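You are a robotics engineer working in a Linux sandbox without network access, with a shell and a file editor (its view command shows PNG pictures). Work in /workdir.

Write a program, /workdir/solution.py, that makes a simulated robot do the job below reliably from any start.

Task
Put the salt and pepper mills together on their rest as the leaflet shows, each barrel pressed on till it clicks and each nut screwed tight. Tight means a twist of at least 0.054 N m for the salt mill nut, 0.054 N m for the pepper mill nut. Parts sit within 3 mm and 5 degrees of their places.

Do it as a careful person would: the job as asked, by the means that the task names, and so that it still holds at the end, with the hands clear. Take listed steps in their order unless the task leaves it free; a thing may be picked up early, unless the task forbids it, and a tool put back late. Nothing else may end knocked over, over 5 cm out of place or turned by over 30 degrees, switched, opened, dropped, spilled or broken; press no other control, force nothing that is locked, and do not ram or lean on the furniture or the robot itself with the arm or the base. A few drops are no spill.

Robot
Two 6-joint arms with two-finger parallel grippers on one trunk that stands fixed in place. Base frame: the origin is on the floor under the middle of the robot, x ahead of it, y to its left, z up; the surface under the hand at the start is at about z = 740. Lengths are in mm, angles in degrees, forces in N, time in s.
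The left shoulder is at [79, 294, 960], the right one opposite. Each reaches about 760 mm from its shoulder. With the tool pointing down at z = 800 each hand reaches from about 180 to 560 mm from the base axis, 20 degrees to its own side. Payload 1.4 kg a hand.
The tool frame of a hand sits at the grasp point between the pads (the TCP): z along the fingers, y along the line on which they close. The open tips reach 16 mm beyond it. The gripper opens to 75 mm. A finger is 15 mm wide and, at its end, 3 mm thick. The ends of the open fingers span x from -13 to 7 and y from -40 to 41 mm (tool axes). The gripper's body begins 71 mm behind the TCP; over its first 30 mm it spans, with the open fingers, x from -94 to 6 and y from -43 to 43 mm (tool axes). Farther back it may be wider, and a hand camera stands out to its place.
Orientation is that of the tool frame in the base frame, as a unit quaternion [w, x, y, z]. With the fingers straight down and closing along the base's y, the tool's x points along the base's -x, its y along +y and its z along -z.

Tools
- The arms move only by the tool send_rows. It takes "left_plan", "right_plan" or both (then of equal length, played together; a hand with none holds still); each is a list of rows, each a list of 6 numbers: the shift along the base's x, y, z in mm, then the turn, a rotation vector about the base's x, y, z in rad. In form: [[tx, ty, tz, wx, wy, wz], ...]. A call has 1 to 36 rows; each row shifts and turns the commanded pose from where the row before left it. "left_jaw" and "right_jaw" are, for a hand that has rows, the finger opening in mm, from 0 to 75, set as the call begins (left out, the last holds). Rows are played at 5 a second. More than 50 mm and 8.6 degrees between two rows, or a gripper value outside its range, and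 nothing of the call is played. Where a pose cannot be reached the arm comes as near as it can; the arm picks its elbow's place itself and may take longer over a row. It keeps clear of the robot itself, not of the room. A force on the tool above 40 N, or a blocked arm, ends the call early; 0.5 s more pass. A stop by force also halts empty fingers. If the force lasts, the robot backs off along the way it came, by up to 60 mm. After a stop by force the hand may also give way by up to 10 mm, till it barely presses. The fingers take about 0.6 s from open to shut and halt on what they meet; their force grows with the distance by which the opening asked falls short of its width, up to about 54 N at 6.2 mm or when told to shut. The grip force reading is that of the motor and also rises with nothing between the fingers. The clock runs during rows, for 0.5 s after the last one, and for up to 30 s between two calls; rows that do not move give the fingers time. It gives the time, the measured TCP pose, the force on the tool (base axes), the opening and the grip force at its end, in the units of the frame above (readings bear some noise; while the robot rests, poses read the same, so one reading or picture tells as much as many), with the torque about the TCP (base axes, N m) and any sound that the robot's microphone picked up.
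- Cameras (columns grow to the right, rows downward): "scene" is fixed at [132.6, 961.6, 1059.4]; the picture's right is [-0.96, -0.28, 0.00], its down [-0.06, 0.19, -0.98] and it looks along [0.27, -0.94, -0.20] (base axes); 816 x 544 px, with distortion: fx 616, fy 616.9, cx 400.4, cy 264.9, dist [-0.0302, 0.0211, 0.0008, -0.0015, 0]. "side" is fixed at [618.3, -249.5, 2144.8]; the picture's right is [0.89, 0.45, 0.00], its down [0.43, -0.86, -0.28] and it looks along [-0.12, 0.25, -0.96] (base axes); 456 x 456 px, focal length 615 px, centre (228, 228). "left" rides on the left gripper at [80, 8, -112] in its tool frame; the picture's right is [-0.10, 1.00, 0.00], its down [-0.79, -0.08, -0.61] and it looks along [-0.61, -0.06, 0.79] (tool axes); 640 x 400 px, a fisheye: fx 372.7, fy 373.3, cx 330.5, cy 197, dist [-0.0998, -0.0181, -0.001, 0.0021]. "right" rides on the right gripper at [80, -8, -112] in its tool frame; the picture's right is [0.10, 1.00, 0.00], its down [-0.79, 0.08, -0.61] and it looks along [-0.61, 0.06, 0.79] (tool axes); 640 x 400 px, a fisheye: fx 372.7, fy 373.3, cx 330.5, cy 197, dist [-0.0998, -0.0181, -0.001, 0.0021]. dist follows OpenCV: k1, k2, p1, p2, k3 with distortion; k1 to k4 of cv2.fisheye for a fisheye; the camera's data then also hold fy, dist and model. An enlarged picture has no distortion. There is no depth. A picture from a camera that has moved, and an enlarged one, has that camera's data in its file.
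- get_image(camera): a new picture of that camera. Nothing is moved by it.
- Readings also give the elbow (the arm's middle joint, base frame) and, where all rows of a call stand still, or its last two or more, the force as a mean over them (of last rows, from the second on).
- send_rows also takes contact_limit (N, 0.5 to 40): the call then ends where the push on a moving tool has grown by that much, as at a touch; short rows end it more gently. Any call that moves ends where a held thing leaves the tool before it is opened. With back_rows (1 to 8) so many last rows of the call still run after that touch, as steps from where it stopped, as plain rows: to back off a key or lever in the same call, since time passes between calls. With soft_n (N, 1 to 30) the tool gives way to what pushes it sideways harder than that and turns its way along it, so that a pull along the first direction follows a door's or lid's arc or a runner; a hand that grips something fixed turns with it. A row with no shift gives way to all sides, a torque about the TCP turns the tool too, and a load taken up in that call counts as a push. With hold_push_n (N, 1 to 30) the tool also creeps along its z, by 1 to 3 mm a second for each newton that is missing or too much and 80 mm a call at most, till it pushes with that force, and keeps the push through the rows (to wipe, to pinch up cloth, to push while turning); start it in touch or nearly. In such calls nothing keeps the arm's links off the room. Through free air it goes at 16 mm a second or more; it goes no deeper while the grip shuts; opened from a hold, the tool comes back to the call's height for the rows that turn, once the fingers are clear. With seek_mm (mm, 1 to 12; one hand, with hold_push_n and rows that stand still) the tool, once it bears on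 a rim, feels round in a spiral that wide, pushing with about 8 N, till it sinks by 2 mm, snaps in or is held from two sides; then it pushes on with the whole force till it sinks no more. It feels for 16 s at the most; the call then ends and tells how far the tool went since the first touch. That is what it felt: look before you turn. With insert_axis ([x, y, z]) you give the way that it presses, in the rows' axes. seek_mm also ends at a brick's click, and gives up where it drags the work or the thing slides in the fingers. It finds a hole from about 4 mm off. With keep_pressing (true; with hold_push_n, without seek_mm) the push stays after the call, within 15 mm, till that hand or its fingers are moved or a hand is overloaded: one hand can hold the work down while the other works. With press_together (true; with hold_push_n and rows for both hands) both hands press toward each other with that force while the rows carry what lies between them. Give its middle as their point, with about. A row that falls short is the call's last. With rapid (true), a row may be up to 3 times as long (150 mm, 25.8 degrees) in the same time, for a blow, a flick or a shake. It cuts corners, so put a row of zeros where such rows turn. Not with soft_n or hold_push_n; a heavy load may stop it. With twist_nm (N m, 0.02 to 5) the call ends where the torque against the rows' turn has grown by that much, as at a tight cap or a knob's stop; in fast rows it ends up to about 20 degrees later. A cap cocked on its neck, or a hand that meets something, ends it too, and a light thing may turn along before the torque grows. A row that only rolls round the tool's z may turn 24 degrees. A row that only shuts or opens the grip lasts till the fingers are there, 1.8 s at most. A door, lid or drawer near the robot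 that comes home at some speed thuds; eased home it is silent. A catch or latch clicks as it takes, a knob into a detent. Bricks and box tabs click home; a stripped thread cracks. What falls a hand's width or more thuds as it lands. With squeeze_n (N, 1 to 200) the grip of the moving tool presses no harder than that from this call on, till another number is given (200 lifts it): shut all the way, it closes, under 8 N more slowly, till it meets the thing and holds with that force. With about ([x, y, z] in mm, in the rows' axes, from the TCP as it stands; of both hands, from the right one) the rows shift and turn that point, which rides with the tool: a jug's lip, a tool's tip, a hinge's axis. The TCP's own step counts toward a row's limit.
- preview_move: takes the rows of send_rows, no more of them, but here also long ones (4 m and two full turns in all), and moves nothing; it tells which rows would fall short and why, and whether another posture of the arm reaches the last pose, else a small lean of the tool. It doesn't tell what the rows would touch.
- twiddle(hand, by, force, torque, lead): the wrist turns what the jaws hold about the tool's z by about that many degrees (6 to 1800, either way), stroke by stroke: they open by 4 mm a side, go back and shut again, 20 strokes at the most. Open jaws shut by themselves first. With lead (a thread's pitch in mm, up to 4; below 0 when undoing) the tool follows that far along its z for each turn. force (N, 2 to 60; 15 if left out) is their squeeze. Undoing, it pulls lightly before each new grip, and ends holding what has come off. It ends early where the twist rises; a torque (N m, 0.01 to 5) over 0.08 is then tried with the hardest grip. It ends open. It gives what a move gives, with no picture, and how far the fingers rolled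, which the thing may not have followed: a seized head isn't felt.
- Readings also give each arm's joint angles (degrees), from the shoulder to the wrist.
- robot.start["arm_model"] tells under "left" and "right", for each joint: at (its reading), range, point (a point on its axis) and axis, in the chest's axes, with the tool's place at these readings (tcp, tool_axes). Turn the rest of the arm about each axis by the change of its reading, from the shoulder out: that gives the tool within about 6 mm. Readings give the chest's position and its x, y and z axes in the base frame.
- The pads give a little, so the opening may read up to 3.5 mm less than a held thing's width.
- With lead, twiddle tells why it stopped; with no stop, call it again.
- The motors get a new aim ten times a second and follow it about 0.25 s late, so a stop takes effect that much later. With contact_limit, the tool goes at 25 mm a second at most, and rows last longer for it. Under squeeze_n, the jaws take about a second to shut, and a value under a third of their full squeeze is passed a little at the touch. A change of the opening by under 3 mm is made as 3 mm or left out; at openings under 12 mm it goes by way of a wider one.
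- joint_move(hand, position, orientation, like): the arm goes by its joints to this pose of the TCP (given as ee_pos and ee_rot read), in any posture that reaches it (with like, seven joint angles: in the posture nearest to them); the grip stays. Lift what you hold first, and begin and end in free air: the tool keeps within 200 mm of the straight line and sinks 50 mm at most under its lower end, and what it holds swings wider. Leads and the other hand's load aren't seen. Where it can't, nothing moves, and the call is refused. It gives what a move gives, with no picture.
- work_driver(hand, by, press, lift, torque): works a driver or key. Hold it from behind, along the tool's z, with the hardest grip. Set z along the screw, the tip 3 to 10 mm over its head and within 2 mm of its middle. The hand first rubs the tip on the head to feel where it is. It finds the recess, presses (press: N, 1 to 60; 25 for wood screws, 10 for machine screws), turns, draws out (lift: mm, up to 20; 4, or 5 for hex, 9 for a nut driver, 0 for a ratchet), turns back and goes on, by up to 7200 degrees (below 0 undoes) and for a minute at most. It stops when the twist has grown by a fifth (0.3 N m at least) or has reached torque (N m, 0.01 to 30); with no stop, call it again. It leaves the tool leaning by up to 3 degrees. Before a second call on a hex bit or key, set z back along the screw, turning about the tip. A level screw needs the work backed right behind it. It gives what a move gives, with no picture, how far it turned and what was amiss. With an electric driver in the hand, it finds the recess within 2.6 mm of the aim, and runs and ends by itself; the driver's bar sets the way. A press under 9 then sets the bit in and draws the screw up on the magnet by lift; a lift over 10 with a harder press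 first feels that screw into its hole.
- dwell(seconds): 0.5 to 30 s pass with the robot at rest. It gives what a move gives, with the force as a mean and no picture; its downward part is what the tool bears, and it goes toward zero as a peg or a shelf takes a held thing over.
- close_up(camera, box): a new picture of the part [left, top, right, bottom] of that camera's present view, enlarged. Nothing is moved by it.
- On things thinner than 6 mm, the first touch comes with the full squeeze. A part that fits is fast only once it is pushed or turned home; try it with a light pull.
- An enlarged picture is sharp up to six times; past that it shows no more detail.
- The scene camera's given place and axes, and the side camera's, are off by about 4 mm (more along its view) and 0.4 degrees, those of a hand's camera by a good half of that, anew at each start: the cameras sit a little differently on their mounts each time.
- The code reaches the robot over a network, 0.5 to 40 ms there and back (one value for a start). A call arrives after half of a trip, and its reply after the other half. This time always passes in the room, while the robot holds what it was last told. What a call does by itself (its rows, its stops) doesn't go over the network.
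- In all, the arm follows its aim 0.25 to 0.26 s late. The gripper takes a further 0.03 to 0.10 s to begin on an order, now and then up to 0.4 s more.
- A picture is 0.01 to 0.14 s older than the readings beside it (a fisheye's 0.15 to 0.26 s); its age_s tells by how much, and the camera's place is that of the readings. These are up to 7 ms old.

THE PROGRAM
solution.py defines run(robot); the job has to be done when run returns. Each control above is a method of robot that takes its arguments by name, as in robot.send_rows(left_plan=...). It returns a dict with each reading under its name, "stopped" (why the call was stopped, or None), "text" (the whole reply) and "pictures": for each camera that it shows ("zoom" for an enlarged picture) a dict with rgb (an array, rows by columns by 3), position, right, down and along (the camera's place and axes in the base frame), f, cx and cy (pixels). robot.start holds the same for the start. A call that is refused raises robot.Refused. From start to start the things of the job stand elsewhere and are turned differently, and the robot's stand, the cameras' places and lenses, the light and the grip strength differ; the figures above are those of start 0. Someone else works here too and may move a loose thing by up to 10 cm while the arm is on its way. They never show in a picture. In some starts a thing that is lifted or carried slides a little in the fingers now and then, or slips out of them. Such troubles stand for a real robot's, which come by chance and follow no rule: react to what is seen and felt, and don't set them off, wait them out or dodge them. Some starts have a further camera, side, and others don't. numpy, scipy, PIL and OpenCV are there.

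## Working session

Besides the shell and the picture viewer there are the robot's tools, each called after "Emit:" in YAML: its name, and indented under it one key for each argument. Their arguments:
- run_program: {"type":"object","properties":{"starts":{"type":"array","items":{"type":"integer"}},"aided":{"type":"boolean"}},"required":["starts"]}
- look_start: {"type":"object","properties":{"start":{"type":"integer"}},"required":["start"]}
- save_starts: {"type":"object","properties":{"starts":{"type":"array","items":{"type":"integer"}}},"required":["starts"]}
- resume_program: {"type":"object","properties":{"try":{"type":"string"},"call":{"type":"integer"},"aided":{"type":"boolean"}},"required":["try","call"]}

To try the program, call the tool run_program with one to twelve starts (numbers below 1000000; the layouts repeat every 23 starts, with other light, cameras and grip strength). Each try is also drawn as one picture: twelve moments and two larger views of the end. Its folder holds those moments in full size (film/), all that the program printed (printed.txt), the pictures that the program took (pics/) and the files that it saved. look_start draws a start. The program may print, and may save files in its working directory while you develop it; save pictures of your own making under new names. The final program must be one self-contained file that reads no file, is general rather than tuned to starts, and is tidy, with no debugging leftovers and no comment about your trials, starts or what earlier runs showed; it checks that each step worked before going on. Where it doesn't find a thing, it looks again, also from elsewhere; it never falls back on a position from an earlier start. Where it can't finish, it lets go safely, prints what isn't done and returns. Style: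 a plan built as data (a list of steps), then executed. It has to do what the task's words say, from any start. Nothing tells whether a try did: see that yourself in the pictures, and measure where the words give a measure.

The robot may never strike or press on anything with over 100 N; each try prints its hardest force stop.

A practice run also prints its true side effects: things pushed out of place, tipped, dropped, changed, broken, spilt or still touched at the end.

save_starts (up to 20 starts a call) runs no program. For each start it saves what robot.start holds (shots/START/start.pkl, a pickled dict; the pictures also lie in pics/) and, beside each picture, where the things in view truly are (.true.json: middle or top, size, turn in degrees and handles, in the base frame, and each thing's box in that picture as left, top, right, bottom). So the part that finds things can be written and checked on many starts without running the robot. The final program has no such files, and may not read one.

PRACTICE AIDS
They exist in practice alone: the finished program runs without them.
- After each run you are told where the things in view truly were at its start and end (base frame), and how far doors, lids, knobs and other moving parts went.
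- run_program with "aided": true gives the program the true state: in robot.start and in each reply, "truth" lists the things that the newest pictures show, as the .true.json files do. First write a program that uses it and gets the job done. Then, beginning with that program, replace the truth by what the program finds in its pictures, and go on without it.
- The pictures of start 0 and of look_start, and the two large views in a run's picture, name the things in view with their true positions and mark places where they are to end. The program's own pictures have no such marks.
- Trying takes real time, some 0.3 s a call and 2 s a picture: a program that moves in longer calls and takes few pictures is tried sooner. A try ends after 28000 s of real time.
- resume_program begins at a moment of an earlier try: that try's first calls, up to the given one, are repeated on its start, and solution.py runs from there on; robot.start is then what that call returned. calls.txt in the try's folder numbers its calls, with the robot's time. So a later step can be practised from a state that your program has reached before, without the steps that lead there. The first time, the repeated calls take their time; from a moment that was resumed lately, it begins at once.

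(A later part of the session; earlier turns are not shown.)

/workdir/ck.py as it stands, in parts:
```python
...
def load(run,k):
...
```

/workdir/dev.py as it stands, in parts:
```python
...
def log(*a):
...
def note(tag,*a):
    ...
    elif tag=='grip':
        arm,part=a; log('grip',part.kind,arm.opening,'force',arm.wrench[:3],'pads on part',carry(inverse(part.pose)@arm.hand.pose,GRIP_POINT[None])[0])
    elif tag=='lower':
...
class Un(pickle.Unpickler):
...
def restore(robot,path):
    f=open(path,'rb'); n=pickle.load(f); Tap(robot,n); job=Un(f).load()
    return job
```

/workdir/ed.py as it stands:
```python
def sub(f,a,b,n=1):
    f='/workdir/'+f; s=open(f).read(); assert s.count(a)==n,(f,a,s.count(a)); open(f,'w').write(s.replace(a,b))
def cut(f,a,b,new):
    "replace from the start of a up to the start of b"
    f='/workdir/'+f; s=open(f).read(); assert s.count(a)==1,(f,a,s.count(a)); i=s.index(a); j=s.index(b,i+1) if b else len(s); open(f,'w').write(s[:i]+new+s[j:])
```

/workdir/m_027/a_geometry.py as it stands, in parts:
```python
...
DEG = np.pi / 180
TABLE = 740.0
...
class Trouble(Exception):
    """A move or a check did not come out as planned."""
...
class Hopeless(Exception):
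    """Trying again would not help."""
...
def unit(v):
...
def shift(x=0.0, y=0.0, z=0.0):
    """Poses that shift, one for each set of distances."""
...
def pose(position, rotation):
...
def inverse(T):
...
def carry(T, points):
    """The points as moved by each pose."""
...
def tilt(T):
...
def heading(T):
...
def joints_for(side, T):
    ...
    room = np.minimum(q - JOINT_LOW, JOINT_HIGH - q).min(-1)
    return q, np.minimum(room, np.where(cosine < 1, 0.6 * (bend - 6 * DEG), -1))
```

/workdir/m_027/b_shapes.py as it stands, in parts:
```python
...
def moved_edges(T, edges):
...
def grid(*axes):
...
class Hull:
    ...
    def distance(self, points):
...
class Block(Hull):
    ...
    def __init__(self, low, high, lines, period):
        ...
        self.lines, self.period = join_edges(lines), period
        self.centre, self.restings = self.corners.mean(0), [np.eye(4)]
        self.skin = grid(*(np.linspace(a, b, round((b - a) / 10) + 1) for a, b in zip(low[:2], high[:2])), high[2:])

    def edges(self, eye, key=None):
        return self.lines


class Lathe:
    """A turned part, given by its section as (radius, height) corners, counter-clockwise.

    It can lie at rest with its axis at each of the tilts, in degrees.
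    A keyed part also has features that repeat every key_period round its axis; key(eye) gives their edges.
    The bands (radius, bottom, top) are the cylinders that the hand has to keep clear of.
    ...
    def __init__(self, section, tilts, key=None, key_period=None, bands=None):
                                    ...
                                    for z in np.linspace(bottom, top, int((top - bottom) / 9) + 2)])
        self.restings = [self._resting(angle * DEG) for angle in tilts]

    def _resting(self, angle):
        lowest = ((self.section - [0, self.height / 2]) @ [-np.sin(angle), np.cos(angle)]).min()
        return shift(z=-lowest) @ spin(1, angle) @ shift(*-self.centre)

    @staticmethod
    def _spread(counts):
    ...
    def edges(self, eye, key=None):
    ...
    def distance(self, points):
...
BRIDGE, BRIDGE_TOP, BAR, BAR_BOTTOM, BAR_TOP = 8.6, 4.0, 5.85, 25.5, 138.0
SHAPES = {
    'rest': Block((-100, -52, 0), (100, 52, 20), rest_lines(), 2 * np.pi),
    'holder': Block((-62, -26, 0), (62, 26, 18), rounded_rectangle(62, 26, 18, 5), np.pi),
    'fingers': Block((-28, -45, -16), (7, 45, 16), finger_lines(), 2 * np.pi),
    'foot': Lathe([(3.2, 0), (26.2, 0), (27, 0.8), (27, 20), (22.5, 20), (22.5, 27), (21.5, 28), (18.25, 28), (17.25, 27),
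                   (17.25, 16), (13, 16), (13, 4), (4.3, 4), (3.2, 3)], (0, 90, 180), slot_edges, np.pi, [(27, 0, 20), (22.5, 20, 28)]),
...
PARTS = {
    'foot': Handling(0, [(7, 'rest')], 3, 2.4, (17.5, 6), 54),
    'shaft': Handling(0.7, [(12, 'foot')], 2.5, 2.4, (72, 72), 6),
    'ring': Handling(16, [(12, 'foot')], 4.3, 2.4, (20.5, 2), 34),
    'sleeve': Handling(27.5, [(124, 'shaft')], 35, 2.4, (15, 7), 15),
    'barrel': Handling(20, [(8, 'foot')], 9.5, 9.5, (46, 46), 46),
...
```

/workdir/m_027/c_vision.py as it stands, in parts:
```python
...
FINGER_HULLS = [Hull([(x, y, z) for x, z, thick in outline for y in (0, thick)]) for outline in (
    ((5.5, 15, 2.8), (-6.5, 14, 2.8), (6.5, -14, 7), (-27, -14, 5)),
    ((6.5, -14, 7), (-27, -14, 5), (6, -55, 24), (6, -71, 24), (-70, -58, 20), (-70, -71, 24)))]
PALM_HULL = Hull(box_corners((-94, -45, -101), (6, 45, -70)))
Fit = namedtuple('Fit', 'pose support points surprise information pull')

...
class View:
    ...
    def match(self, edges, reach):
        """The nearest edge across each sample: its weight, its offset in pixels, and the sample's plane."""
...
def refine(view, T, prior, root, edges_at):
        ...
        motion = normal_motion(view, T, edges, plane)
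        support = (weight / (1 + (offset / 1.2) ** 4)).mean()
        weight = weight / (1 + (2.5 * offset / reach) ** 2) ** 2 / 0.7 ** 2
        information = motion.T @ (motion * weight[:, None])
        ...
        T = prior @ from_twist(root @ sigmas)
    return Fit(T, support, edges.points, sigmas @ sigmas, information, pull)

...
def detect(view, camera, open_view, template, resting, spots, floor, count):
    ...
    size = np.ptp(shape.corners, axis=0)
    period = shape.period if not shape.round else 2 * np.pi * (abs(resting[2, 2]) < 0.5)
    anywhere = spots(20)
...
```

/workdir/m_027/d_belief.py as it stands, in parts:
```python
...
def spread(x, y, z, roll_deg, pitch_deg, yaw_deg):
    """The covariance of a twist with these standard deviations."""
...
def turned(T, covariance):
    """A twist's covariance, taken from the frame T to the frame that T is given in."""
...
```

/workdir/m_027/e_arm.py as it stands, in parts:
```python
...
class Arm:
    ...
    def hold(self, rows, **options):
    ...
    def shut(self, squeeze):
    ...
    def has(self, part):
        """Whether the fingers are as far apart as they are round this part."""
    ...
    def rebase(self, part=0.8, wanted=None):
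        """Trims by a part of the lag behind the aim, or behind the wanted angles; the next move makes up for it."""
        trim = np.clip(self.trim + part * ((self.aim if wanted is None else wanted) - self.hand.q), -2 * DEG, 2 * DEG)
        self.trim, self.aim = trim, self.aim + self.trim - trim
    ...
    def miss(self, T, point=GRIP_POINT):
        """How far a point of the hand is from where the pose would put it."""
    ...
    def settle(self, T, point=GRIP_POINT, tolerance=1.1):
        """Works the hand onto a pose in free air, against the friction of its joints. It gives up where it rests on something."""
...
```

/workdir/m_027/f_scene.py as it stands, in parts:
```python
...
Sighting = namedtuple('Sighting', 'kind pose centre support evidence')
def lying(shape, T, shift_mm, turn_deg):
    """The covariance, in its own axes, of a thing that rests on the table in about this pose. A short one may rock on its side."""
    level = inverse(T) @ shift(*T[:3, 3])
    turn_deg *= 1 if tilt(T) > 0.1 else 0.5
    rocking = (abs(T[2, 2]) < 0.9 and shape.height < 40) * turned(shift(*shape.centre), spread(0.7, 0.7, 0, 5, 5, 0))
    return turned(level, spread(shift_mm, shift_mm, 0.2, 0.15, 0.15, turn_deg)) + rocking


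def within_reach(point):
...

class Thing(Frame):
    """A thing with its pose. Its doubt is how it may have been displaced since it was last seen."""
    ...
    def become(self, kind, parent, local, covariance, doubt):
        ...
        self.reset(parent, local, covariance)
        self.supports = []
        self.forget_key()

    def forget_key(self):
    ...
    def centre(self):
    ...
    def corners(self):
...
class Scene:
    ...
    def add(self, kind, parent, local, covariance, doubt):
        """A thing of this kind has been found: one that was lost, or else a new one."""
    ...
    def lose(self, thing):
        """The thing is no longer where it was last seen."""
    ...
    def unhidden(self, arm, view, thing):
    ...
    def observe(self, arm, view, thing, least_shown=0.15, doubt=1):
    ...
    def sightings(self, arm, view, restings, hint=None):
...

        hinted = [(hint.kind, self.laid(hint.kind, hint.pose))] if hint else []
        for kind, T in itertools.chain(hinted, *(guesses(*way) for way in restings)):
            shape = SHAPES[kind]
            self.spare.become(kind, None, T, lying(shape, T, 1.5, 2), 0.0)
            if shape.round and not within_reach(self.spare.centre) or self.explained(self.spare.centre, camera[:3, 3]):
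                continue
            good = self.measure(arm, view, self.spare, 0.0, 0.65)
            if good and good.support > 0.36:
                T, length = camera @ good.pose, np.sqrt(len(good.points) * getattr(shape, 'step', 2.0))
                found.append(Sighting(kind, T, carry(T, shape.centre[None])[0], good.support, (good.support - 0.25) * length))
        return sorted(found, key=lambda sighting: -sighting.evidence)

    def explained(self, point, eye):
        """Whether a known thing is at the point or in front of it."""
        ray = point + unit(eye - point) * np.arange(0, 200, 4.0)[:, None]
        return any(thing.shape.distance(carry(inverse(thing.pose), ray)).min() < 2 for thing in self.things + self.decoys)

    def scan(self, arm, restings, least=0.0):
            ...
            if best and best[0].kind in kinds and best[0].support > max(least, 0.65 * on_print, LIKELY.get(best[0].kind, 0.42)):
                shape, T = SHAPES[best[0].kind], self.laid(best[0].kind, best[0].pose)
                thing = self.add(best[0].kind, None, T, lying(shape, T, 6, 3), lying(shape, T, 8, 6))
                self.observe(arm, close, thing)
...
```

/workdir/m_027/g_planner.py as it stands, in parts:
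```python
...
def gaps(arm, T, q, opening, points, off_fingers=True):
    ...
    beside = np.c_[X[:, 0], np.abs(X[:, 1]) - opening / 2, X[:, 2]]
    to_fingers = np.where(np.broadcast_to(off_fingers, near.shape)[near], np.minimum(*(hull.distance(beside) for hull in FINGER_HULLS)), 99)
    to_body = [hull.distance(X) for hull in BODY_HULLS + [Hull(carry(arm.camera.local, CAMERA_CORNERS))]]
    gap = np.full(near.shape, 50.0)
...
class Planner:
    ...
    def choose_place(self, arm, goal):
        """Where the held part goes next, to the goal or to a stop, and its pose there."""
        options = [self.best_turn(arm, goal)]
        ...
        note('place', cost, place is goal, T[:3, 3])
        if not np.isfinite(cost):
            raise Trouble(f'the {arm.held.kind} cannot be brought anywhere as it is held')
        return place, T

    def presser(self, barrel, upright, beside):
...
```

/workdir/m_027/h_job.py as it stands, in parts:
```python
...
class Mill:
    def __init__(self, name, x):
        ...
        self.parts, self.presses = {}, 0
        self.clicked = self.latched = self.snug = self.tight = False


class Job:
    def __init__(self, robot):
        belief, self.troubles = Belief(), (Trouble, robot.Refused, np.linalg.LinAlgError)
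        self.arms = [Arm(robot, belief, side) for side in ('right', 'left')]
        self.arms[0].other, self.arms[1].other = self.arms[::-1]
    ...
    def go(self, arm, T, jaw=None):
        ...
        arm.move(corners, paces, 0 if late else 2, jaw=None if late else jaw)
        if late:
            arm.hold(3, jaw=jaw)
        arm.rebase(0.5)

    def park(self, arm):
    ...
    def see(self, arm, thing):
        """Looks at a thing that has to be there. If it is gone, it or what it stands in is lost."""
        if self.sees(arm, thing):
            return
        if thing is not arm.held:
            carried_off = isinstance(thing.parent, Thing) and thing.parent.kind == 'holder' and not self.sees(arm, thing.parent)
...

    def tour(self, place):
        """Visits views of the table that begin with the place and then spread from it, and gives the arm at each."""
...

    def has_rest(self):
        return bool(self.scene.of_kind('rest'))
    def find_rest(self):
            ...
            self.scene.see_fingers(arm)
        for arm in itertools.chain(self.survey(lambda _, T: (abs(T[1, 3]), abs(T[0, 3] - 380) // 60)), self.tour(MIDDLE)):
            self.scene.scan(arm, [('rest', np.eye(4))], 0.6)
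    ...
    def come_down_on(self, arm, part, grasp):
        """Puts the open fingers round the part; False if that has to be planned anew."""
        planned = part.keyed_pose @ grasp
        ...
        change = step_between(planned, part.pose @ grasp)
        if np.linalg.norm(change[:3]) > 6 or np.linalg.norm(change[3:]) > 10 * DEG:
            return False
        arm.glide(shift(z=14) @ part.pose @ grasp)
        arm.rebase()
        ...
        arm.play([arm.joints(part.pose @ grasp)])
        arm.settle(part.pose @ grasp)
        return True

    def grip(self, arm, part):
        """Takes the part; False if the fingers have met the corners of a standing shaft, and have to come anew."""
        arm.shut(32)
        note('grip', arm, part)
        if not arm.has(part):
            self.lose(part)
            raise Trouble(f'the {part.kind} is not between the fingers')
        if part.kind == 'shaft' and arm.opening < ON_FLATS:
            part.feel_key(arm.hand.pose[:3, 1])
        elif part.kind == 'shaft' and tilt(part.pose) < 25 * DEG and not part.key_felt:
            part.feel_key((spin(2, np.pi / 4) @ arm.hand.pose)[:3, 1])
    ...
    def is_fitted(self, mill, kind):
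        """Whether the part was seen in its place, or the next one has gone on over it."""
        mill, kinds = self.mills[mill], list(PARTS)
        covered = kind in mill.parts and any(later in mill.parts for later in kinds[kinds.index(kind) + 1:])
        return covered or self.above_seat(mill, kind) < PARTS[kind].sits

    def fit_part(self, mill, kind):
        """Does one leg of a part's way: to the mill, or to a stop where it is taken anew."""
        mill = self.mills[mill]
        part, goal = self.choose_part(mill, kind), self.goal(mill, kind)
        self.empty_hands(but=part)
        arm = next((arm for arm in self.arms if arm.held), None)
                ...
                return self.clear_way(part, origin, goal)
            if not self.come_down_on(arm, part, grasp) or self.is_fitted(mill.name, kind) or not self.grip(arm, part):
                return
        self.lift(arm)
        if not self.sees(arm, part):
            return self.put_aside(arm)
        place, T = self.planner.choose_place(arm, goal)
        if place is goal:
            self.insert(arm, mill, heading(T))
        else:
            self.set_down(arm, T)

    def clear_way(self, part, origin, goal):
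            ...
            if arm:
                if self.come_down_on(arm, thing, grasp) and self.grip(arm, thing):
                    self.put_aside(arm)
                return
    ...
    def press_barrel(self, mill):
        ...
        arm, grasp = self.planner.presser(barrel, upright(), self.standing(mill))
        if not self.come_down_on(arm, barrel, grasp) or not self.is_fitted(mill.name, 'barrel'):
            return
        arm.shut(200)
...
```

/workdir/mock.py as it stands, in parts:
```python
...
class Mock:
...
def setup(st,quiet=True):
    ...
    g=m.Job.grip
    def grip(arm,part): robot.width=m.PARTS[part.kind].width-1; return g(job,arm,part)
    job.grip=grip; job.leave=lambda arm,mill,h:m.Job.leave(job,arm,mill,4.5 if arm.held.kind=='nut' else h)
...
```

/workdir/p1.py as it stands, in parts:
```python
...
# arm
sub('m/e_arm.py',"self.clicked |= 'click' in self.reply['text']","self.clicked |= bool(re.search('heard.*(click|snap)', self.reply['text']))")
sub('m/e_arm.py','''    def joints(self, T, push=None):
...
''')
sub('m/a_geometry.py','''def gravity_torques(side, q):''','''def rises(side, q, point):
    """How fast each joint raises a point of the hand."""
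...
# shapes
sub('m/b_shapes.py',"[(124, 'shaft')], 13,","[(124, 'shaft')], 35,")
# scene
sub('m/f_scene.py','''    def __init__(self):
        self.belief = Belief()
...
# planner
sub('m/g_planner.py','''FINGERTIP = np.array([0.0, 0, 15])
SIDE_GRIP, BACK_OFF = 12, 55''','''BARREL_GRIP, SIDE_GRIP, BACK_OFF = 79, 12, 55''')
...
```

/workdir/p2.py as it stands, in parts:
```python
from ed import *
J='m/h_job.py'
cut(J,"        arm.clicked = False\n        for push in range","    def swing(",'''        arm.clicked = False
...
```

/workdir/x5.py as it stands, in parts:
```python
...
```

```bash
cd /workdir && cat > /tmp/e1.py <<'EOF'
from ed import *
# 1 stretch margin, no place -> put aside
sub('m/a_geometry.py',"np.where(cosine < 1, 0.6 * (bend - 6 * DEG), -1))","np.where(cosine < 1, np.minimum(0.6 * (bend - 6 * DEG), 0.3 * bend), -1))")
sub('m/g_planner.py','''        """Where the held part goes next, to the goal or to a stop, and its pose there."""''','''        """Where the held part goes next, to the goal or to a stop, and its pose there, if it can go anywhere as it is held."""''')
sub('m/g_planner.py','''        if not np.isfinite(cost):
            raise Trouble(f'the {arm.held.kind} cannot be brought anywhere as it is held')
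        return place, T
''','''        return (place, T) if np.isfinite(cost) else (None, None)
''')
sub('m/h_job.py','''        if not self.sees(arm, part):
            return self.put_aside(arm)
        place, T = self.planner.choose_place(arm, goal)
        if place is goal:
            self.insert(arm, mill, heading(T))
        else:
            self.set_down(arm, T)
''','''        place, T = self.planner.choose_place(arm, goal) if self.sees(arm, part) else (None, None)
        if place is goal:
            self.insert(arm, mill, heading(T))
        elif place:
            self.set_down(arm, T)
        else:
            self.put_aside(arm)
''')
# 2 leaning parts
sub('m/b_shapes.py','''        self.centre, self.restings = self.corners.mean(0), [np.eye(4)]
''','''        self.centre, self.restings, self.leanings = self.corners.mean(0), [np.eye(4)], []
''')
sub('m/b_shapes.py','''    def edges(self, eye, key=None):
        return self.lines
''','''    def edges(self, eye, key=None):
        return self.lines

    def leans(self, T):
        return False
''')
sub('m/b_shapes.py','''    It can lie at rest with its axis at each of the tilts, in degrees.
''','''    It can lie at rest with its axis at each of the tilts, in degrees; at any other it leans on something.
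''')
sub('m/b_shapes.py','''        self.restings = [self._resting(angle * DEG) for angle in tilts]

''','''        self.restings = [self._resting(angle * DEG) for angle in tilts]
        self.leanings = list(filter(self.leans, map(self._resting, np.arange(12, 180, 12) * DEG)))

    def leans(self, T):
        return min(abs(tilt(T) - tilt(resting)) for resting in self.restings) * self.height > 4

''')
sub('m/c_vision.py',"2 * np.pi * (abs(resting[2, 2]) < 0.5)","2 * np.pi * (abs(resting[2, 2]) < 0.999)")
sub('m/f_scene.py','''    """The covariance, in its own axes, of a thing that rests on the table in about this pose. A short one may rock on its side."""''',
'''    """The covariance, in its own axes, of a thing that lies or leans in about this pose. A short one may rock on its side."""''')
sub('m/f_scene.py','''    rocking = (abs(T[2, 2]) < 0.9 and shape.height < 40) * turned(shift(*shape.centre), spread(0.7, 0.7, 0, 5, 5, 0))
    return turned(level, spread(shift_mm, shift_mm, 0.2, 0.15, 0.15, turn_deg)) + rocking
''','''    rocks = abs(T[2, 2]) < 0.9 and shape.height < 40
    loose = spread(2, 2, 2, 6, 6, 0) if shape.leans(T) else rocks * spread(0.7, 0.7, 0, 5, 5, 0)
    return turned(level, spread(shift_mm, shift_mm, 0.2, 0.15, 0.15, turn_deg)) + turned(shift(*shape.centre), loose)
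''')
sub('m/f_scene.py','''        hinted = [(hint.kind, self.laid(hint.kind, hint.pose))] if hint else []
''','''        hinted = [(hint.kind, hint.pose)] if hint else []
''')
sub('m/f_scene.py','''                T, length = camera @ good.pose, np.sqrt(len(good.points) * getattr(shape, 'step', 2.0))
                found.append(Sighting(kind, T, carry(T, shape.centre[None])[0], good.support, (good.support - 0.25) * length))
''','''                T, length = camera @ good.pose, np.sqrt(len(good.points) * getattr(shape, 'step', 2.0))
                T, support = (T, good.support - 0.1) if shape.leans(T) else (self.laid(kind, T), good.support)
                found.append(Sighting(kind, T, carry(T, shape.centre[None])[0], support, (support - 0.25) * length))
''')
sub('m/f_scene.py','''                shape, T = SHAPES[best[0].kind], self.laid(best[0].kind, best[0].pose)
''','''                shape, T = SHAPES[best[0].kind], best[0].pose
''')
cut('m/h_job.py','    def tour(self, place):','    def has_rest(self):','''    def tour(self, place, *asides):
        """Visits views of the table that begin with the place and then spread from it, once from each side, and gives the arm at each."""
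        place = np.r_[place[:2], TABLE]
        spots = sorted(grid([300, 480, 660], np.arange(-440, 441, 220), [TABLE]), key=lambda spot: np.linalg.norm(spot - place))
        for aside, (point, more) in itertools.product(asides, [(place, 0), (place, 50), *((spot, 0) for spot in spots)]):
            with suppress(NoPath):
                yield self.visit(point, 350, (aside + more) * DEG * np.sign(point[1] + 1))

    def sees_in_mill(self, mill, part):
        """Whether a lost part is seen, from any of three sides, to have dropped into its place in the mill."""
        self.scene.add(part.kind, None, part.pose, part.doubt, part.doubt)
        self.seat(mill, part)
        for aside in (0, 40, -40):
            with suppress(NoPath):
                if self.sees(self.visit(part.centre, 200, aside * DEG), part) and max(part.supports, default=0) > 0.5:
                    return True
        self.lose(part)
        return False

    def seek(self, thing):
        """Finds a lost thing again: in the mill over which it was lost, else lying on the table, else leaning on something."""
        last, shape = thing.centre, thing.shape
        for mill in self.mills.values():
            if thing.kind in PARTS and thing.kind not in mill.parts and self.on_mill(mill, last) and self.sees_in_mill(mill, thing):
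                return
        for aside, poses, least in ((0, shape.restings, 0.45 if thing.kind == 'nut' else 0.55), (-45, shape.restings + shape.leanings, 0.42)):
            for arm in self.tour(last, aside):
                self.scene.scan(arm, [(thing.kind, T) for T in poses], least)
                if thing not in self.scene.lost:
                    thing.doubt = thing.doubt + shape.round * spread(3, 3, 3, 4, 4, 0)
                    return
        raise Hopeless(f'the {thing.kind} cannot be found again')

''')
sub('m/h_job.py','self.tour(MIDDLE)','self.tour(MIDDLE, 0, -45)',2)
# 3 covered parts stay
sub('m/h_job.py','''        """Looks at a thing that has to be there. If it is gone, it or what it stands in is lost."""
        if self.sees(arm, thing):
            return
''','''        """Looks at a thing that has to be there. If it is gone, it or what it stands in is lost; a covered part cannot be gone."""
        if self.sees(arm, thing) or any(mill.covers(thing) for mill in self.mills.values()):
            return
''')
sub('m/h_job.py','''        self.clicked = self.latched = self.snug = self.tight = False

''','''        self.clicked = self.latched = self.snug = self.tight = False

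    def covers(self, part):
        """Whether the part is in this mill, with a later one on over it."""
        return part in list(filter(None, map(self.parts.get, PARTS)))[:-1]

''')
sub('m/h_job.py','''        mill, kinds = self.mills[mill], list(PARTS)
        covered = kind in mill.parts and any(later in mill.parts for later in kinds[kinds.index(kind) + 1:])
        return covered or self.above_seat(mill, kind) < PARTS[kind].sits
''','''        mill = self.mills[mill]
        return mill.covers(mill.parts.get(kind)) or self.above_seat(mill, kind) < PARTS[kind].sits
''')
# 4 the fingers' heel
sub('m/c_vision.py','''    ((6.5, -14, 7), (-27, -14, 5), (6, -55, 24), (6, -71, 24), (-70, -58, 20), (-70, -71, 24)))]''',
'''    ((6.5, -14, 7), (-27, -14, 5), (6, -55, 24), (6, -71, 24), (-70, -58, 20), (-70, -71, 24)),
    ((-62, -51, 22), (-62, -71, 24), (-94, -57, 24), (-94, -71, 24)))]''')
sub('m/g_planner.py','''    to_fingers = np.where(np.broadcast_to(off_fingers, near.shape)[near], np.minimum(*(hull.distance(beside) for hull in FINGER_HULLS)), 99)
''','''    to_fingers = np.min([hull.distance(beside) for hull in FINGER_HULLS], axis=0) + 99 * ~np.broadcast_to(off_fingers, near.shape)[near]
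''')
sub('m/h_job.py','''        if late:
            arm.hold(3, jaw=jaw)
        arm.rebase(0.5)
''','''        if np.linalg.norm(arm.miss(T)) > 25:
            raise Trouble(f'something holds the {arm.side} hand back')
        if late:
            arm.hold(3, jaw=jaw)
        arm.rebase(0.5)
''')
# 5 trim, grip check
sub('m/e_arm.py',"-2 * DEG, 2 * DEG)","-4 * DEG, 4 * DEG)")
sub('m/h_job.py','''        """Puts the open fingers round the part; False if that has to be planned anew."""''','''        """Puts the open fingers round the part, and gives the pose that the hand should have there; None if that has to be planned anew."""''')
sub('m/h_job.py','''np.linalg.norm(change[3:]) > 10 * DEG:
            return False
''','''np.linalg.norm(change[3:]) > 10 * DEG:
            return None
''')
sub('m/h_job.py','''        arm.settle(part.pose @ grasp)
        return True

    def grip(self, arm, part):
        """Takes the part; False if the fingers have met the corners of a standing shaft, and have to come anew."""
        arm.shut(32)
        note('grip', arm, part)
        if not arm.has(part):
''','''        arm.settle(part.pose @ grasp)
        return part.pose @ grasp

    def grip(self, arm, part, T):
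        """Takes the part with the hand at the pose; False if the fingers have strayed or met a standing shaft's corners, and must come anew."""
        arm.shut(32)
        note('grip', arm, part, arm.miss(T) @ T[:3, :3])
        if np.linalg.norm((arm.miss(T) @ T[:3, :3])[::2]) > 4 + part.misses:
            part.misses += 1
            self.let_go(arm)
            return False
        if not arm.has(part):
''')
sub('m/h_job.py','''            if not self.come_down_on(arm, part, grasp) or self.is_fitted(mill.name, kind) or not self.grip(arm, part):
                return
''','''            T = self.come_down_on(arm, part, grasp)
            if T is None or self.is_fitted(mill.name, kind) or not self.grip(arm, part, T):
                return
''')
sub('m/h_job.py','''                if self.come_down_on(arm, thing, grasp) and self.grip(arm, thing):
''','''                T = self.come_down_on(arm, thing, grasp)
                if T is not None and self.grip(arm, thing, T):
''')
sub('m/h_job.py','''        if not self.come_down_on(arm, barrel, grasp) or not self.is_fitted(mill.name, 'barrel'):
''','''        if self.come_down_on(arm, barrel, grasp) is None or not self.is_fitted(mill.name, 'barrel'):
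''')
sub('m/f_scene.py','''        self.supports = []
        self.forget_key()
''','''        self.supports, self.misses = [], 0
        self.forget_key()
''')
sub('dev.py','''        arm,part=a; log('grip',part.kind,arm.opening,''','''        arm,part,off=a; log('grip',part.kind,arm.opening,'off',off,'REGRIP'*bool(np.linalg.norm(off[::2])>4+part.misses),''')
sub('mock.py',"def grip(arm,part): robot.width=m.PARTS[part.kind].width-1; return g(job,arm,part)","def grip(arm,part,T): robot.width=m.PARTS[part.kind].width-1; return g(job,arm,part,T)")
EOF
python3 - < /tmp/e1.py && python3 build.py x5.py 9000 && cat runs/027_start*/tap.pkl > /dev/null; grep -n "def load" -A12 tapio.py; grep -a -n "v106\|v105\|v107" runs/027_start57/log.txt | head; grep -a -n "inspect shaft" runs/027_start68/log.txt runs/027_start57/log.txt| head -30
```

```text
2717 lines
2:def load(run,pics=True):
3-    out=[]; f=open(f'/workdir/runs/{run}/tap.pkl','rb')
4-    while True:
5-        try: n,kw,r=pickle.load(f)
6-        except (EOFError,pickle.UnpicklingError): return out
7-        if pics:
8-            for p in r['pictures'].values():
9-                if p['rgb'] is not None: p['rgb']=cv2.imdecode(p['rgb'],1)
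10-        out.append((n,kw,r))
11-def bgr(p,g=.75): return (255*(p['rgb'][...,::-1]/255.)**g).astype(np.uint8)
326:[251] v105 r see barrel 0.74 s2 n468 d[-1.1 -1.8  0.4 -0.2  0. ] 
327:[251] v105 r see head 0.95 s0 n135 d[-0.2 -0.   0.2  0.1  0.1] 
329:[251] v105 r see foot 0.52 s3 n395 d[ 1.5  1.4 -0.9 -0.3  0.1] 
331:[251] v105 r see head 0.71 s1 n129 d[-0.2  0.1 -0.   0.   0. ] 
333:[251] v105 r see collar 0.66 s1 n188 d[-0.3 -0.1  0.5 -0.1 -0.2] 
334:[251] v105 r see collar 0.64 s1 n211 d[ 0.1  0.1 -0.1  0.1 -0.4] 
335:[251] v105 r see nut 0.63 s2 n162 d[ 0.5  1.1 -1.3 -0.2  0.1] 
336:[251] v105 r see sleeve 0.64 s2 n223 d[ 0.1 -0.1  0.2 -0.1 -0.2] 
337:[252] v106 inspect shaft 0.72 at [ 354.4 -161.1] -> [('shaft', 0.69, 6.9), ('shaft', 0.69, 6.9), ('shaft', 0.4, 2.6)]
338:[252] v106 r see shaft 0.69 s6 n261 d[ 0.   0.   2.  -0.1 -0.2] 
runs/027_start68/log.txt:663:[571] v205 inspect shaft 0.49 at [424.2 102.1] -> [('shaft', 0.42, 3.0)]
runs/027_start68/log.txt:669:[574] v207 inspect shaft 0.58 at [374.9 284.1] -> [('shaft', 0.38, 2.3), ('shaft', 0.39, 2.2), ('shaft', 0.36, 1.8)]
runs/027_start68/log.txt:670:[575] v208 inspect shaft 0.48 at [371.7 314.5] -> [('shaft', 0.37, 2.1)]
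runs/027_start68/log.txt:671:[576] v209 inspect shaft 0.46 at [409.3  62. ] -> [('shaft', 0.43, 3.1), ('shaft', 0.41, 2.8)]
runs/027_start68/log.txt:675:[579] v211 inspect shaft 0.60 at [736.8 299.4] -> [('shaft', 0.57, 6.0), ('shaft', 0.51, 4.9), ('shaft', 0.36, 2.1)]
runs/027_start68/log.txt:676:[580] v212 inspect shaft 0.60 at [738.4 263.8] -> [('shaft', 0.56, 5.8), ('shaft', 0.55, 5.7), ('shaft', 0.5, 4.8)]
runs/027_start68/log.txt:677:[581] v213 inspect shaft 0.60 at [737.8 279.4] -> [('shaft', 0.5, 4.6), ('shaft', 0.48, 4.4), ('shaft', 0.39, 2.5)]
runs/027_start68/log.txt:678:[582] v214 inspect shaft 0.46 at [724.9 254.4] -> [('shaft', 0.53, 5.3), ('shaft', 0.5, 4.7)]
runs/027_start68/log.txt:682:[585] v216 inspect shaft 0.42 at [575.  247.1] -> []
runs/027_start68/log.txt:688:[590] v219 inspect shaft 0.46 at [481.8 596.8] -> []
runs/027_start68/log.txt:692:[593] v221 inspect shaft 0.59 at [742.4 208.8] -> [('shaft', 0.57, 5.5), ('shaft', 0.51, 4.9), ('shaft', 0.51, 4.9)]
runs/027_start68/log.txt:693:[594] v222 inspect shaft 0.58 at [738.5 151.1] -> [('shaft', 0.55, 5.4), ('shaft', 0.53, 5.2), ('shaft', 0.51, 5.0)]
runs/027_start68/log.txt:696:[598] v224 inspect shaft 0.68 at [739.  76.] -> [('shaft', 0.65, 7.2), ('shaft', 0.59, 6.1), ('shaft', 0.53, 5.3)]
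runs/027_start68/log.txt:697:[599] v225 inspect shaft 0.58 at [740.2 111.5] -> [('shaft', 0.67, 7.8), ('shaft', 0.6, 6.7), ('shaft', 0.55, 5.7)]
runs/027_start57/log.txt:337:[252] v106 inspect shaft 0.72 at [ 354.4 -161.1] -> [('shaft', 0.69, 6.9), ('shaft', 0.69, 6.9), ('shaft', 0.4, 2.6)]
```

```bash
cd /workdir && cat > /tmp/t.py <<'EOF'
from t_lost import *
import time
for run,step,ks in (('027_start57',5,(252,)),('027_start68',11,(571,576,579,580,581,582,593,594,598,599))):
    try: job=load(run,step)
    except Exception as e: print(e); continue
    sc=job.scene
    for t in sc.things+[sc.spare]: t.misses=0
    for k in ks:
        arm,v=stage(job,run,k)
        p=tapload(run,False)[k][2]['pictures']['zoom']
        old=sc.measure; res=[]
        def meas(arm,view,thing,*a):
            f=old(arm,view,thing,*a)
            if f and f.support>.4:
                e=sc.unhidden(arm,view,thing)(f.pose,thing.edges(f.pose)); w,o,_=view.match(m.moved_edges(f.pose,e),2); s=w/(1+(o/1.2)**4)
                z=e.points[:,2]; res.append((round(float(f.support),2),round(float(s[z<25.4].mean()),2),int((z<25.4).sum()),round(float(s[z>25.4].mean()),2),int((z>25.4).sum())))
            return f
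        sc.measure=meas
        S=sc.sightings(arm,v,[('shaft',R) for R in m.SHAPES['shaft'].restings])
        del sc.measure
        print(run[-2:],k,res)
EOF
OMP_NUM_THREADS=1 python3 - < /tmp/t.py
```

```text
57 252 [(0.71, 0.74, 75, 0.67, 187), (0.41, 0.07, 70, 0.5, 240), (0.43, 0.12, 73, 0.53, 219)]
68 571 []
68 576 [(0.41, nan, 0, 0.41, 233), (0.42, 0.27, 32, 0.44, 286)]
68 579 [(0.49, 0.1, 74, 0.59, 303), (0.55, 0.1, 67, 0.66, 303), (0.61, 0.12, 73, 0.71, 293), (0.55, 0.1, 74, 0.66, 283)]
68 580 [(0.57, 0.09, 77, 0.68, 297), (0.5, 0.08, 78, 0.6, 297), (0.56, 0.1, 77, 0.67, 301), (0.62, 0.17, 48, 0.71, 287), (0.46, 0.08, 72, 0.59, 288)]
68 581 [(0.53, 0.1, 72, 0.65, 295), (0.45, 0.09, 72, 0.54, 301), (0.59, 0.06, 72, 0.7, 301), (0.49, 0.1, 71, 0.65, 290)]
68 582 [(0.58, 0.11, 70, 0.67, 302), (0.51, 0.07, 78, 0.6, 301), (0.45, 0.07, 73, 0.54, 296), (0.44, 0.08, 38, 0.49, 305)]
68 593 [(0.5, 0.2, 75, 0.57, 303), (0.49, 0.11, 72, 0.58, 303), (0.55, 0.08, 35, 0.59, 300), (0.55, 0.11, 121, 0.77, 237), (0.57, 0.08, 71, 0.7, 295)]
68 594 [(0.59, 0.06, 71, 0.7, 308), (0.55, 0.1, 56, 0.61, 300), (0.54, 0.11, 34, 0.59, 304), (0.43, 0.07, 71, 0.53, 288)]
68 598 [(0.64, 0.11, 47, 0.72, 301), (0.57, 0.11, 41, 0.62, 304), (0.61, 0.1, 70, 0.73, 307), (0.59, 0.41, 10, 0.61, 300)]
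68 599 [(0.59, 0.29, 6, 0.6, 302), (0.55, 0.08, 79, 0.68, 295), (0.53, 0.11, 39, 0.58, 305), (0.62, 0.15, 36, 0.69, 273), (0.55, 0.2, 49, 0.59, 303)]<stdin>:16: RuntimeWarning: Mean of empty slice.
numpy/_core/_methods.py:144: RuntimeWarning: invalid value encountered in scalar divide
  ret = ret.dtype.type(ret / rcount)
```

```bash
cd /workdir && cat > /tmp/e2.py <<'EOF'
from ed import *
sub('m/c_vision.py',"Fit = namedtuple('Fit', 'pose support points surprise information pull')","Fit = namedtuple('Fit', 'pose support points backing surprise information pull')")
sub('m/c_vision.py',"        support = (weight / (1 + (offset / 1.2) ** 4)).mean()\n","        backing = weight / (1 + (offset / 1.2) ** 4)\n")
sub('m/c_vision.py',"Fit(T, support, edges.points, sigmas","Fit(T, backing.mean(), edges.points, backing, sigmas")
sub('m/f_scene.py','''class Thing(Frame):''','''def shows_burr(found):
    """Whether the fit of a shaft is borne out at its burr; any straight edge bears out its bar."""
    burr = found.backing[found.points[:, 2] < BAR_BOTTOM]
    return burr.sum() > 0.25 * max(len(burr), 40)


class Thing(Frame):''')
sub('m/f_scene.py',"            if good and good.support > 0.36:\n","            if good and good.support > 0.36 and (kind != 'shaft' or shows_burr(good)):\n")
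EOF
python3 - < /tmp/e2.py && python3 build.py x5.py 9000 && grep -a -n "=====" runs/027_start62/log.txt | tail -5; grep -a "v172\|v173\|v184\|v185\|v187" runs/027_start62/log.txt | cut -c1-170 | head -40; python3 trk.py 027_start62 "barrel" | tail -6 | cut -c1-250
```

```text
2723 lines
377:[301] ===== 8 fit the pepper mill's ring clock 427 real 785 cpu 70
433:[343] ===== 9 fit the salt mill's sleeve clock 493 real 887 cpu 76
474:[386] ===== 10 fit the pepper mill's sleeve clock 549 real 981 cpu 80
512:[432] ===== 11 fit the salt mill's barrel clock 612 real 1072 cpu 83
619:[525] ===== 26 take the hands away clock 852 real 1342 cpu 112
[453] v172 r see head 0.59 s3 n92 d[ 1.   1.4 -1.5 -0.1 -0. ] 
[453] v172 r see shaft 0.64 s6 n319 d[ 0.9 -0.1 -0.5 -0.1  0. ] 
[453] v172 r see ring 0.78 s3 n121 d[-0.8 -0.3  1.4  0.1 -0.3] 
[453] v172 r see ring 0.76 s2 n121 d[ 0.1  0.4  0.2  0.5 -0.3] 
[453] v172 r see sleeve 0.70 s2 n164 d[ 0.2 -0.2 -0.5 -1.3  0.4] 
[453] v172 r see sleeve 0.64 s3 n163 d[-1.1 -0.9  2.9 -0.4  0.1] 
[455] v173 r see shaft 0.69 s2 n313 d[ 0.3 -0.1 -0.3  0.2 -0. ] 
[455] v173 r see shaft 0.68 s5 n303 d[ 1.6 -0.2 -0.3  0.2 -0.3] 
[455] v173 r see ring 0.80 s3 n114 d[-0.4 -0.2 -0.1 -0.2 -0.4] 
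[455] v173 r see sleeve 0.64 s2 n170 d[-0.7  0.5  0.6  0.3  0.6] 
[455] v173 r see sleeve 0.63 s2 n154 d[-1.5  1.6  2.1  0.2  0.5] 
[491] v184 r see shaft 0.76 s6 n298 d[ 1.4  1.2 -0.9  0.1 -0.3] 
[491] v184 r see sleeve 0.68 s3 n153 d[-0.6 -2.1  1.8 -0.2 -0.4] 
[493] v185 r see rest 0.80 s3 n371 d[-0.3 -0.4  0.5 -0.   0. ] 
[493] v185 r see head 0.84 s4 n121 d[-1.3 -1.7  1.6  0.   0.1] 
[493] v185 r see head 0.61 s5 n117 d[-0.1  0.5 -0.4 -0.2  0.1] 
[493] v185 r see shaft 0.72 s1 n303 d[ 0.2  0.  -0.1 -0.  -0.1] 
[493] v185 r see shaft 0.68 s3 n300 d[ 0.1 -0.1  0.  -0.1 -0.1] 
[493] v185 r see ring 0.66 s1 n100 d[ 0.4  0.5 -0.3  0.3 -0.1] 
[493] v185 r see sleeve 0.45 s2 n135 d[ 0.2 -0.   0.1  0.2 -0.2] 
[493] v185 r see sleeve 0.61 s3 n145 d[-1.7 -2.   2.3 -0.2  0. ] 
[498] v187 l see barrel 0.69 s9 n256 d[-0.5 -4.5  1.3 -0.5 -0.1] 
[498] v187 l see rest 0.81 s5 n419 d[ 0.5 -0.2 -0.2  0.1  0. ] 
[498] v187 l see head 0.57 s7 n105 d[ 0.7  0.2 -0.7  0.   0. ] 
[498] v187 l see shaft 0.63 s1 n267 d[-0.6  0.3  0.3  0.   0.3] 
[498] v187 l see holder 0.54 s1 n132 d[-0.3 -0.4  0.1 -0.   0.1] 
[498] v187 l see collar 0.74 s2 n254 d[-0.3  0.7  1.2 -0.2 -0.2] 
[498] v187 l see nut 0.70 s3 n173 d[-0.4 -0.2  0.4 -0.6  0.3] 
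[498] v187 l see sleeve 0.62 s2 n147 d[-0.2  0.5  0.8 -0.6 -0.1] 
[498] v187 l see sleeve 0.38 s1 n124 d[ 0.  -0.1 -0.1 -0.7  0.1] 
```

```bash
cd /workdir && python3 - <<'EOF'
from ed import *
sub('dev.py',"job=Un(f).load()\n","job=Un(f).load()\n    for t in job.scene.things+job.scene.lost: t.__dict__.setdefault('misses',0)\n")
EOF
python3 build.py x5.py 9000; cat > /tmp/t.py <<'EOF'
from t_lost import *
import time
run='027_start62'
calls=tapload(run,False)
for k in (453,455,457,491,493,498):
    job=load(run,11); sc=job.scene; b=job.choose_part(job.mills['salt'],'barrel'); sc.lose(b)
    arm,v=stage(job,run,k)
    for t in sorted(sc.things,key=lambda t:-len(t.shape.skin)): sc.observe(arm,v,t,0.6,doubt=int(not t.shape.round))
    sh=m.SHAPES['barrel']; t0=time.time()
    S=sc.sightings(arm,v,[('barrel',R) for R in sh.restings+sh.leanings])
    print(k,f'{time.time()-t0:.1f}s',[(round(m.tilt(s.pose)/m.DEG),s.centre.round().tolist(),round(float(s.support),2)) for s in S[:4]])
    if S:
        S=sc.sightings(arm,v,[('barrel',R) for R in sh.restings+sh.leanings],S[0]); print('   ',[(round(m.tilt(s.pose)/m.DEG),s.centre.round().tolist(),round(float(s.support),2)) for s in S[:4]])
print([x for x in calls[-1][2].get('truth',[]) if 'barrel' in x['name']])
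EOF
OMP_NUM_THREADS=1 python3 - < /tmp/t.py
```

```text
2724 lines
453 3.8s [(134, [570.0, -202.0, 788.0], 0.44), (142, [567.0, -204.0, 784.0], 0.41), (32, [717.0, -55.0, 789.0], 0.42), (37, [560.0, -207.0, 794.0], 0.43)]
    [(134, [570.0, -202.0, 788.0], 0.44), (134, [570.0, -202.0, 788.0], 0.43), (142, [567.0, -204.0, 784.0], 0.42), (37, [561.0, -209.0, 795.0], 0.37)]
455 4.2s [(134, [570.0, -201.0, 788.0], 0.66), (134, [570.0, -201.0, 788.0], 0.65), (22, [720.0, -210.0, 787.0], 0.4), (139, [715.0, -209.0, 784.0], 0.4)]
    [(134, [570.0, -201.0, 788.0], 0.67), (134, [570.0, -201.0, 788.0], 0.66), (134, [570.0, -201.0, 788.0], 0.66), (132, [572.0, -204.0, 785.0], 0.44)]
457 8.0s [(133, [571.0, -203.0, 789.0], 0.52), (140, [566.0, -201.0, 786.0], 0.49), (91, [708.0, -188.0, 766.0], 0.47), (91, [710.0, -188.0, 766.0], 0.44)]
    [(134, [571.0, -205.0, 788.0], 0.53), (143, [565.0, -203.0, 784.0], 0.46), (40, [568.0, -204.0, 788.0], 0.44), (140, [587.0, -196.0, 787.0], 0.35)]
491 5.0s [(134, [570.0, -201.0, 787.0], 0.45), (134, [715.0, -204.0, 783.0], 0.44), (148, [718.0, -40.0, 787.0], 0.43), (28, [713.0, -47.0, 790.0], 0.4)]
    [(134, [570.0, -201.0, 787.0], 0.45), (134, [570.0, -201.0, 788.0], 0.43), (46, [586.0, -176.0, 790.0], 0.29), (45, [593.0, -196.0, 791.0], 0.28)]
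493 3.8s [(142, [700.0, -117.0, 788.0], 0.64), (52, [571.0, -197.0, 788.0], 0.5), (23, [719.0, -53.0, 788.0], 0.42), (60, [527.0, -333.0, 802.0], 0.45)]
    [(142, [701.0, -117.0, 787.0], 0.63), (43, [699.0, -113.0, 786.0], 0.47)]
498 4.7s [(133, [571.0, -202.0, 787.0], 0.67), (133, [571.0, -202.0, 787.0], 0.65), (132, [571.0, -203.0, 787.0], 0.52), (48, [570.0, -204.0, 785.0], 0.43)]
    [(133, [571.0, -202.0, 787.0], 0.66), (133, [571.0, -202.0, 787.0], 0.65), (127, [572.0, -203.0, 786.0], 0.6), (48, [573.0, -204.0, 788.0], 0.4)]
[{'name': 'salt mill barrel', 'centre': [577.0, -196.0, 787.0], 'size': [53.0, 53.0, 84.0], 'yaw': -94.0, 'tilt': 134, 'foot_top_z': [731.0, 843.0]}, {'name': 'pepper mill barrel', 'centre': [457.0, -423.0, 766.0], 'size': [53.0, 53.0, 84.0], 'yaw': 106.0, 'tilt': 92, 'foot_top_z': [738.0, 793.0]}]
```

```bash
cd /workdir && cat > /tmp/e3.py <<'EOF'
from ed import *
sub('m/f_scene.py','''            if shape.round and not within_reach(self.spare.centre) or self.explained(self.spare.centre, camera[:3, 3]):
                continue
''','''            if shape.round and not within_reach(self.spare.centre) or self.explained(self.spare.centre, camera[:3, 3]) \\
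                    or shape.leans(T) and self.nearest(carry(T, shape.skin)) > 10:
                continue
''')
sub('m/f_scene.py','''        ray = point + unit(eye - point) * np.arange(0, 200, 4.0)[:, None]
        return any(thing.shape.distance(carry(inverse(thing.pose), ray)).min() < 2 for thing in self.things + self.decoys)
''','''        return self.nearest(point + unit(eye - point) * np.arange(0, 200, 4.0)[:, None]) < 2

    def nearest(self, points):
        """The least distance from the points to a known thing."""
        return min((thing.shape.distance(carry(inverse(thing.pose), points)).min() for thing in self.things + self.decoys), default=np.inf)
''')
EOF
python3 - < /tmp/e3.py; python3 build.py x5.py 9000; OMP_NUM_THREADS=1 python3 - < /tmp/t.py | cut -c1-220; python3 t_hand.py && python3 mont.py 3 520 /tmp/h*.png; cat mk.sh
```

```text
2728 lines
453 2.7s [(134, [570.0, -202.0, 788.0], 0.44), (142, [567.0, -204.0, 784.0], 0.41), (37, [560.0, -207.0, 794.0], 0.43), (154, [561.0, -209.0, 781.0], 0.35)]
    [(134, [570.0, -202.0, 788.0], 0.44), (134, [570.0, -202.0, 788.0], 0.43), (142, [567.0, -204.0, 784.0], 0.42), (37, [561.0, -209.0, 795.0], 0.37)]
455 3.0s [(134, [570.0, -201.0, 788.0], 0.66), (134, [570.0, -201.0, 788.0], 0.65), (133, [576.0, -205.0, 783.0], 0.35), (91, [594.0, -202.0, 766.0], 0.38)]
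    [(134, [570.0, -201.0, 788.0], 0.67), (134, [570.0, -201.0, 788.0], 0.66), (134, [570.0, -201.0, 788.0], 0.66), (132, [572.0, -204.0, 785.0], 0.44)]
457 7.5s [(133, [571.0, -203.0, 789.0], 0.52), (140, [566.0, -201.0, 786.0], 0.49), (91, [710.0, -188.0, 766.0], 0.44), (40, [568.0, -204.0, 788.0], 0.43)]
    [(134, [571.0, -205.0, 788.0], 0.53), (143, [565.0, -203.0, 784.0], 0.46), (40, [568.0, -204.0, 788.0], 0.44), (140, [587.0, -196.0, 787.0], 0.35)]
491 3.5s [(134, [570.0, -201.0, 787.0], 0.45), (47, [586.0, -177.0, 790.0], 0.28), (135, [594.0, -206.0, 790.0], 0.26)]
    [(134, [570.0, -201.0, 787.0], 0.45), (134, [570.0, -201.0, 788.0], 0.43), (46, [586.0, -176.0, 790.0], 0.29), (45, [593.0, -196.0, 791.0], 0.28)]
493 3.9s [(52, [571.0, -197.0, 788.0], 0.5), (60, [527.0, -333.0, 802.0], 0.45), (60, [530.0, -331.0, 797.0], 0.42), (124, [536.0, -329.0, 803.0], 0.4)]
    [(52, [576.0, -192.0, 782.0], 0.49), (48, [574.0, -194.0, 787.0], 0.45), (47, [552.0, -212.0, 805.0], 0.41), (71, [596.0, -179.0, 782.0], 0.35)]
498 4.4s [(133, [571.0, -202.0, 787.0], 0.67), (133, [571.0, -202.0, 787.0], 0.65), (132, [571.0, -203.0, 787.0], 0.52), (48, [570.0, -204.0, 785.0], 0.43)]
    [(133, [571.0, -202.0, 787.0], 0.66), (133, [571.0, -202.0, 787.0], 0.65), (127, [572.0, -203.0, 786.0], 0.6), (48, [573.0, -204.0, 788.0], 0.4)]
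[{'name': 'salt mill barrel', 'centre': [577.0, -196.0, 787.0], 'size': [53.0, 53.0, 84.0], 'yaw': -94.0, 'tilt': 134, 'foot_top_z': [731.0, 843.0]}, {'name': 'pepper mill barrel', 'centre': [457.0, -423.0, 766.0], 'size
8
#!/bin/bash
(OMP_NUM_THREADS=1 python3 mock.py ${1:-0,1,2,3,4,5,6,7,8,9,10,11} > /tmp/a.txt 2>&1 &  OMP_NUM_THREADS=1 python3 mock.py ${2:-12,13,14,15,16,17,18,19,20,21,22} > /tmp/b.txt 2>&1; wait); cat /tmp/a.txt /tmp/b.txt | python3 -c "
import sys,re
for l in sys.stdin:
    l=re.sub(r' \w+:[lr]-?\d+/[0-6](?!\d)(?! STOP)','',l.rstrip()); l=re.sub(r'(<<[^>]*>>)(.*?\1)+',r'\1*',l); l=re.sub(r' w\d,\d+',str(),l); print(l[:330])"
```

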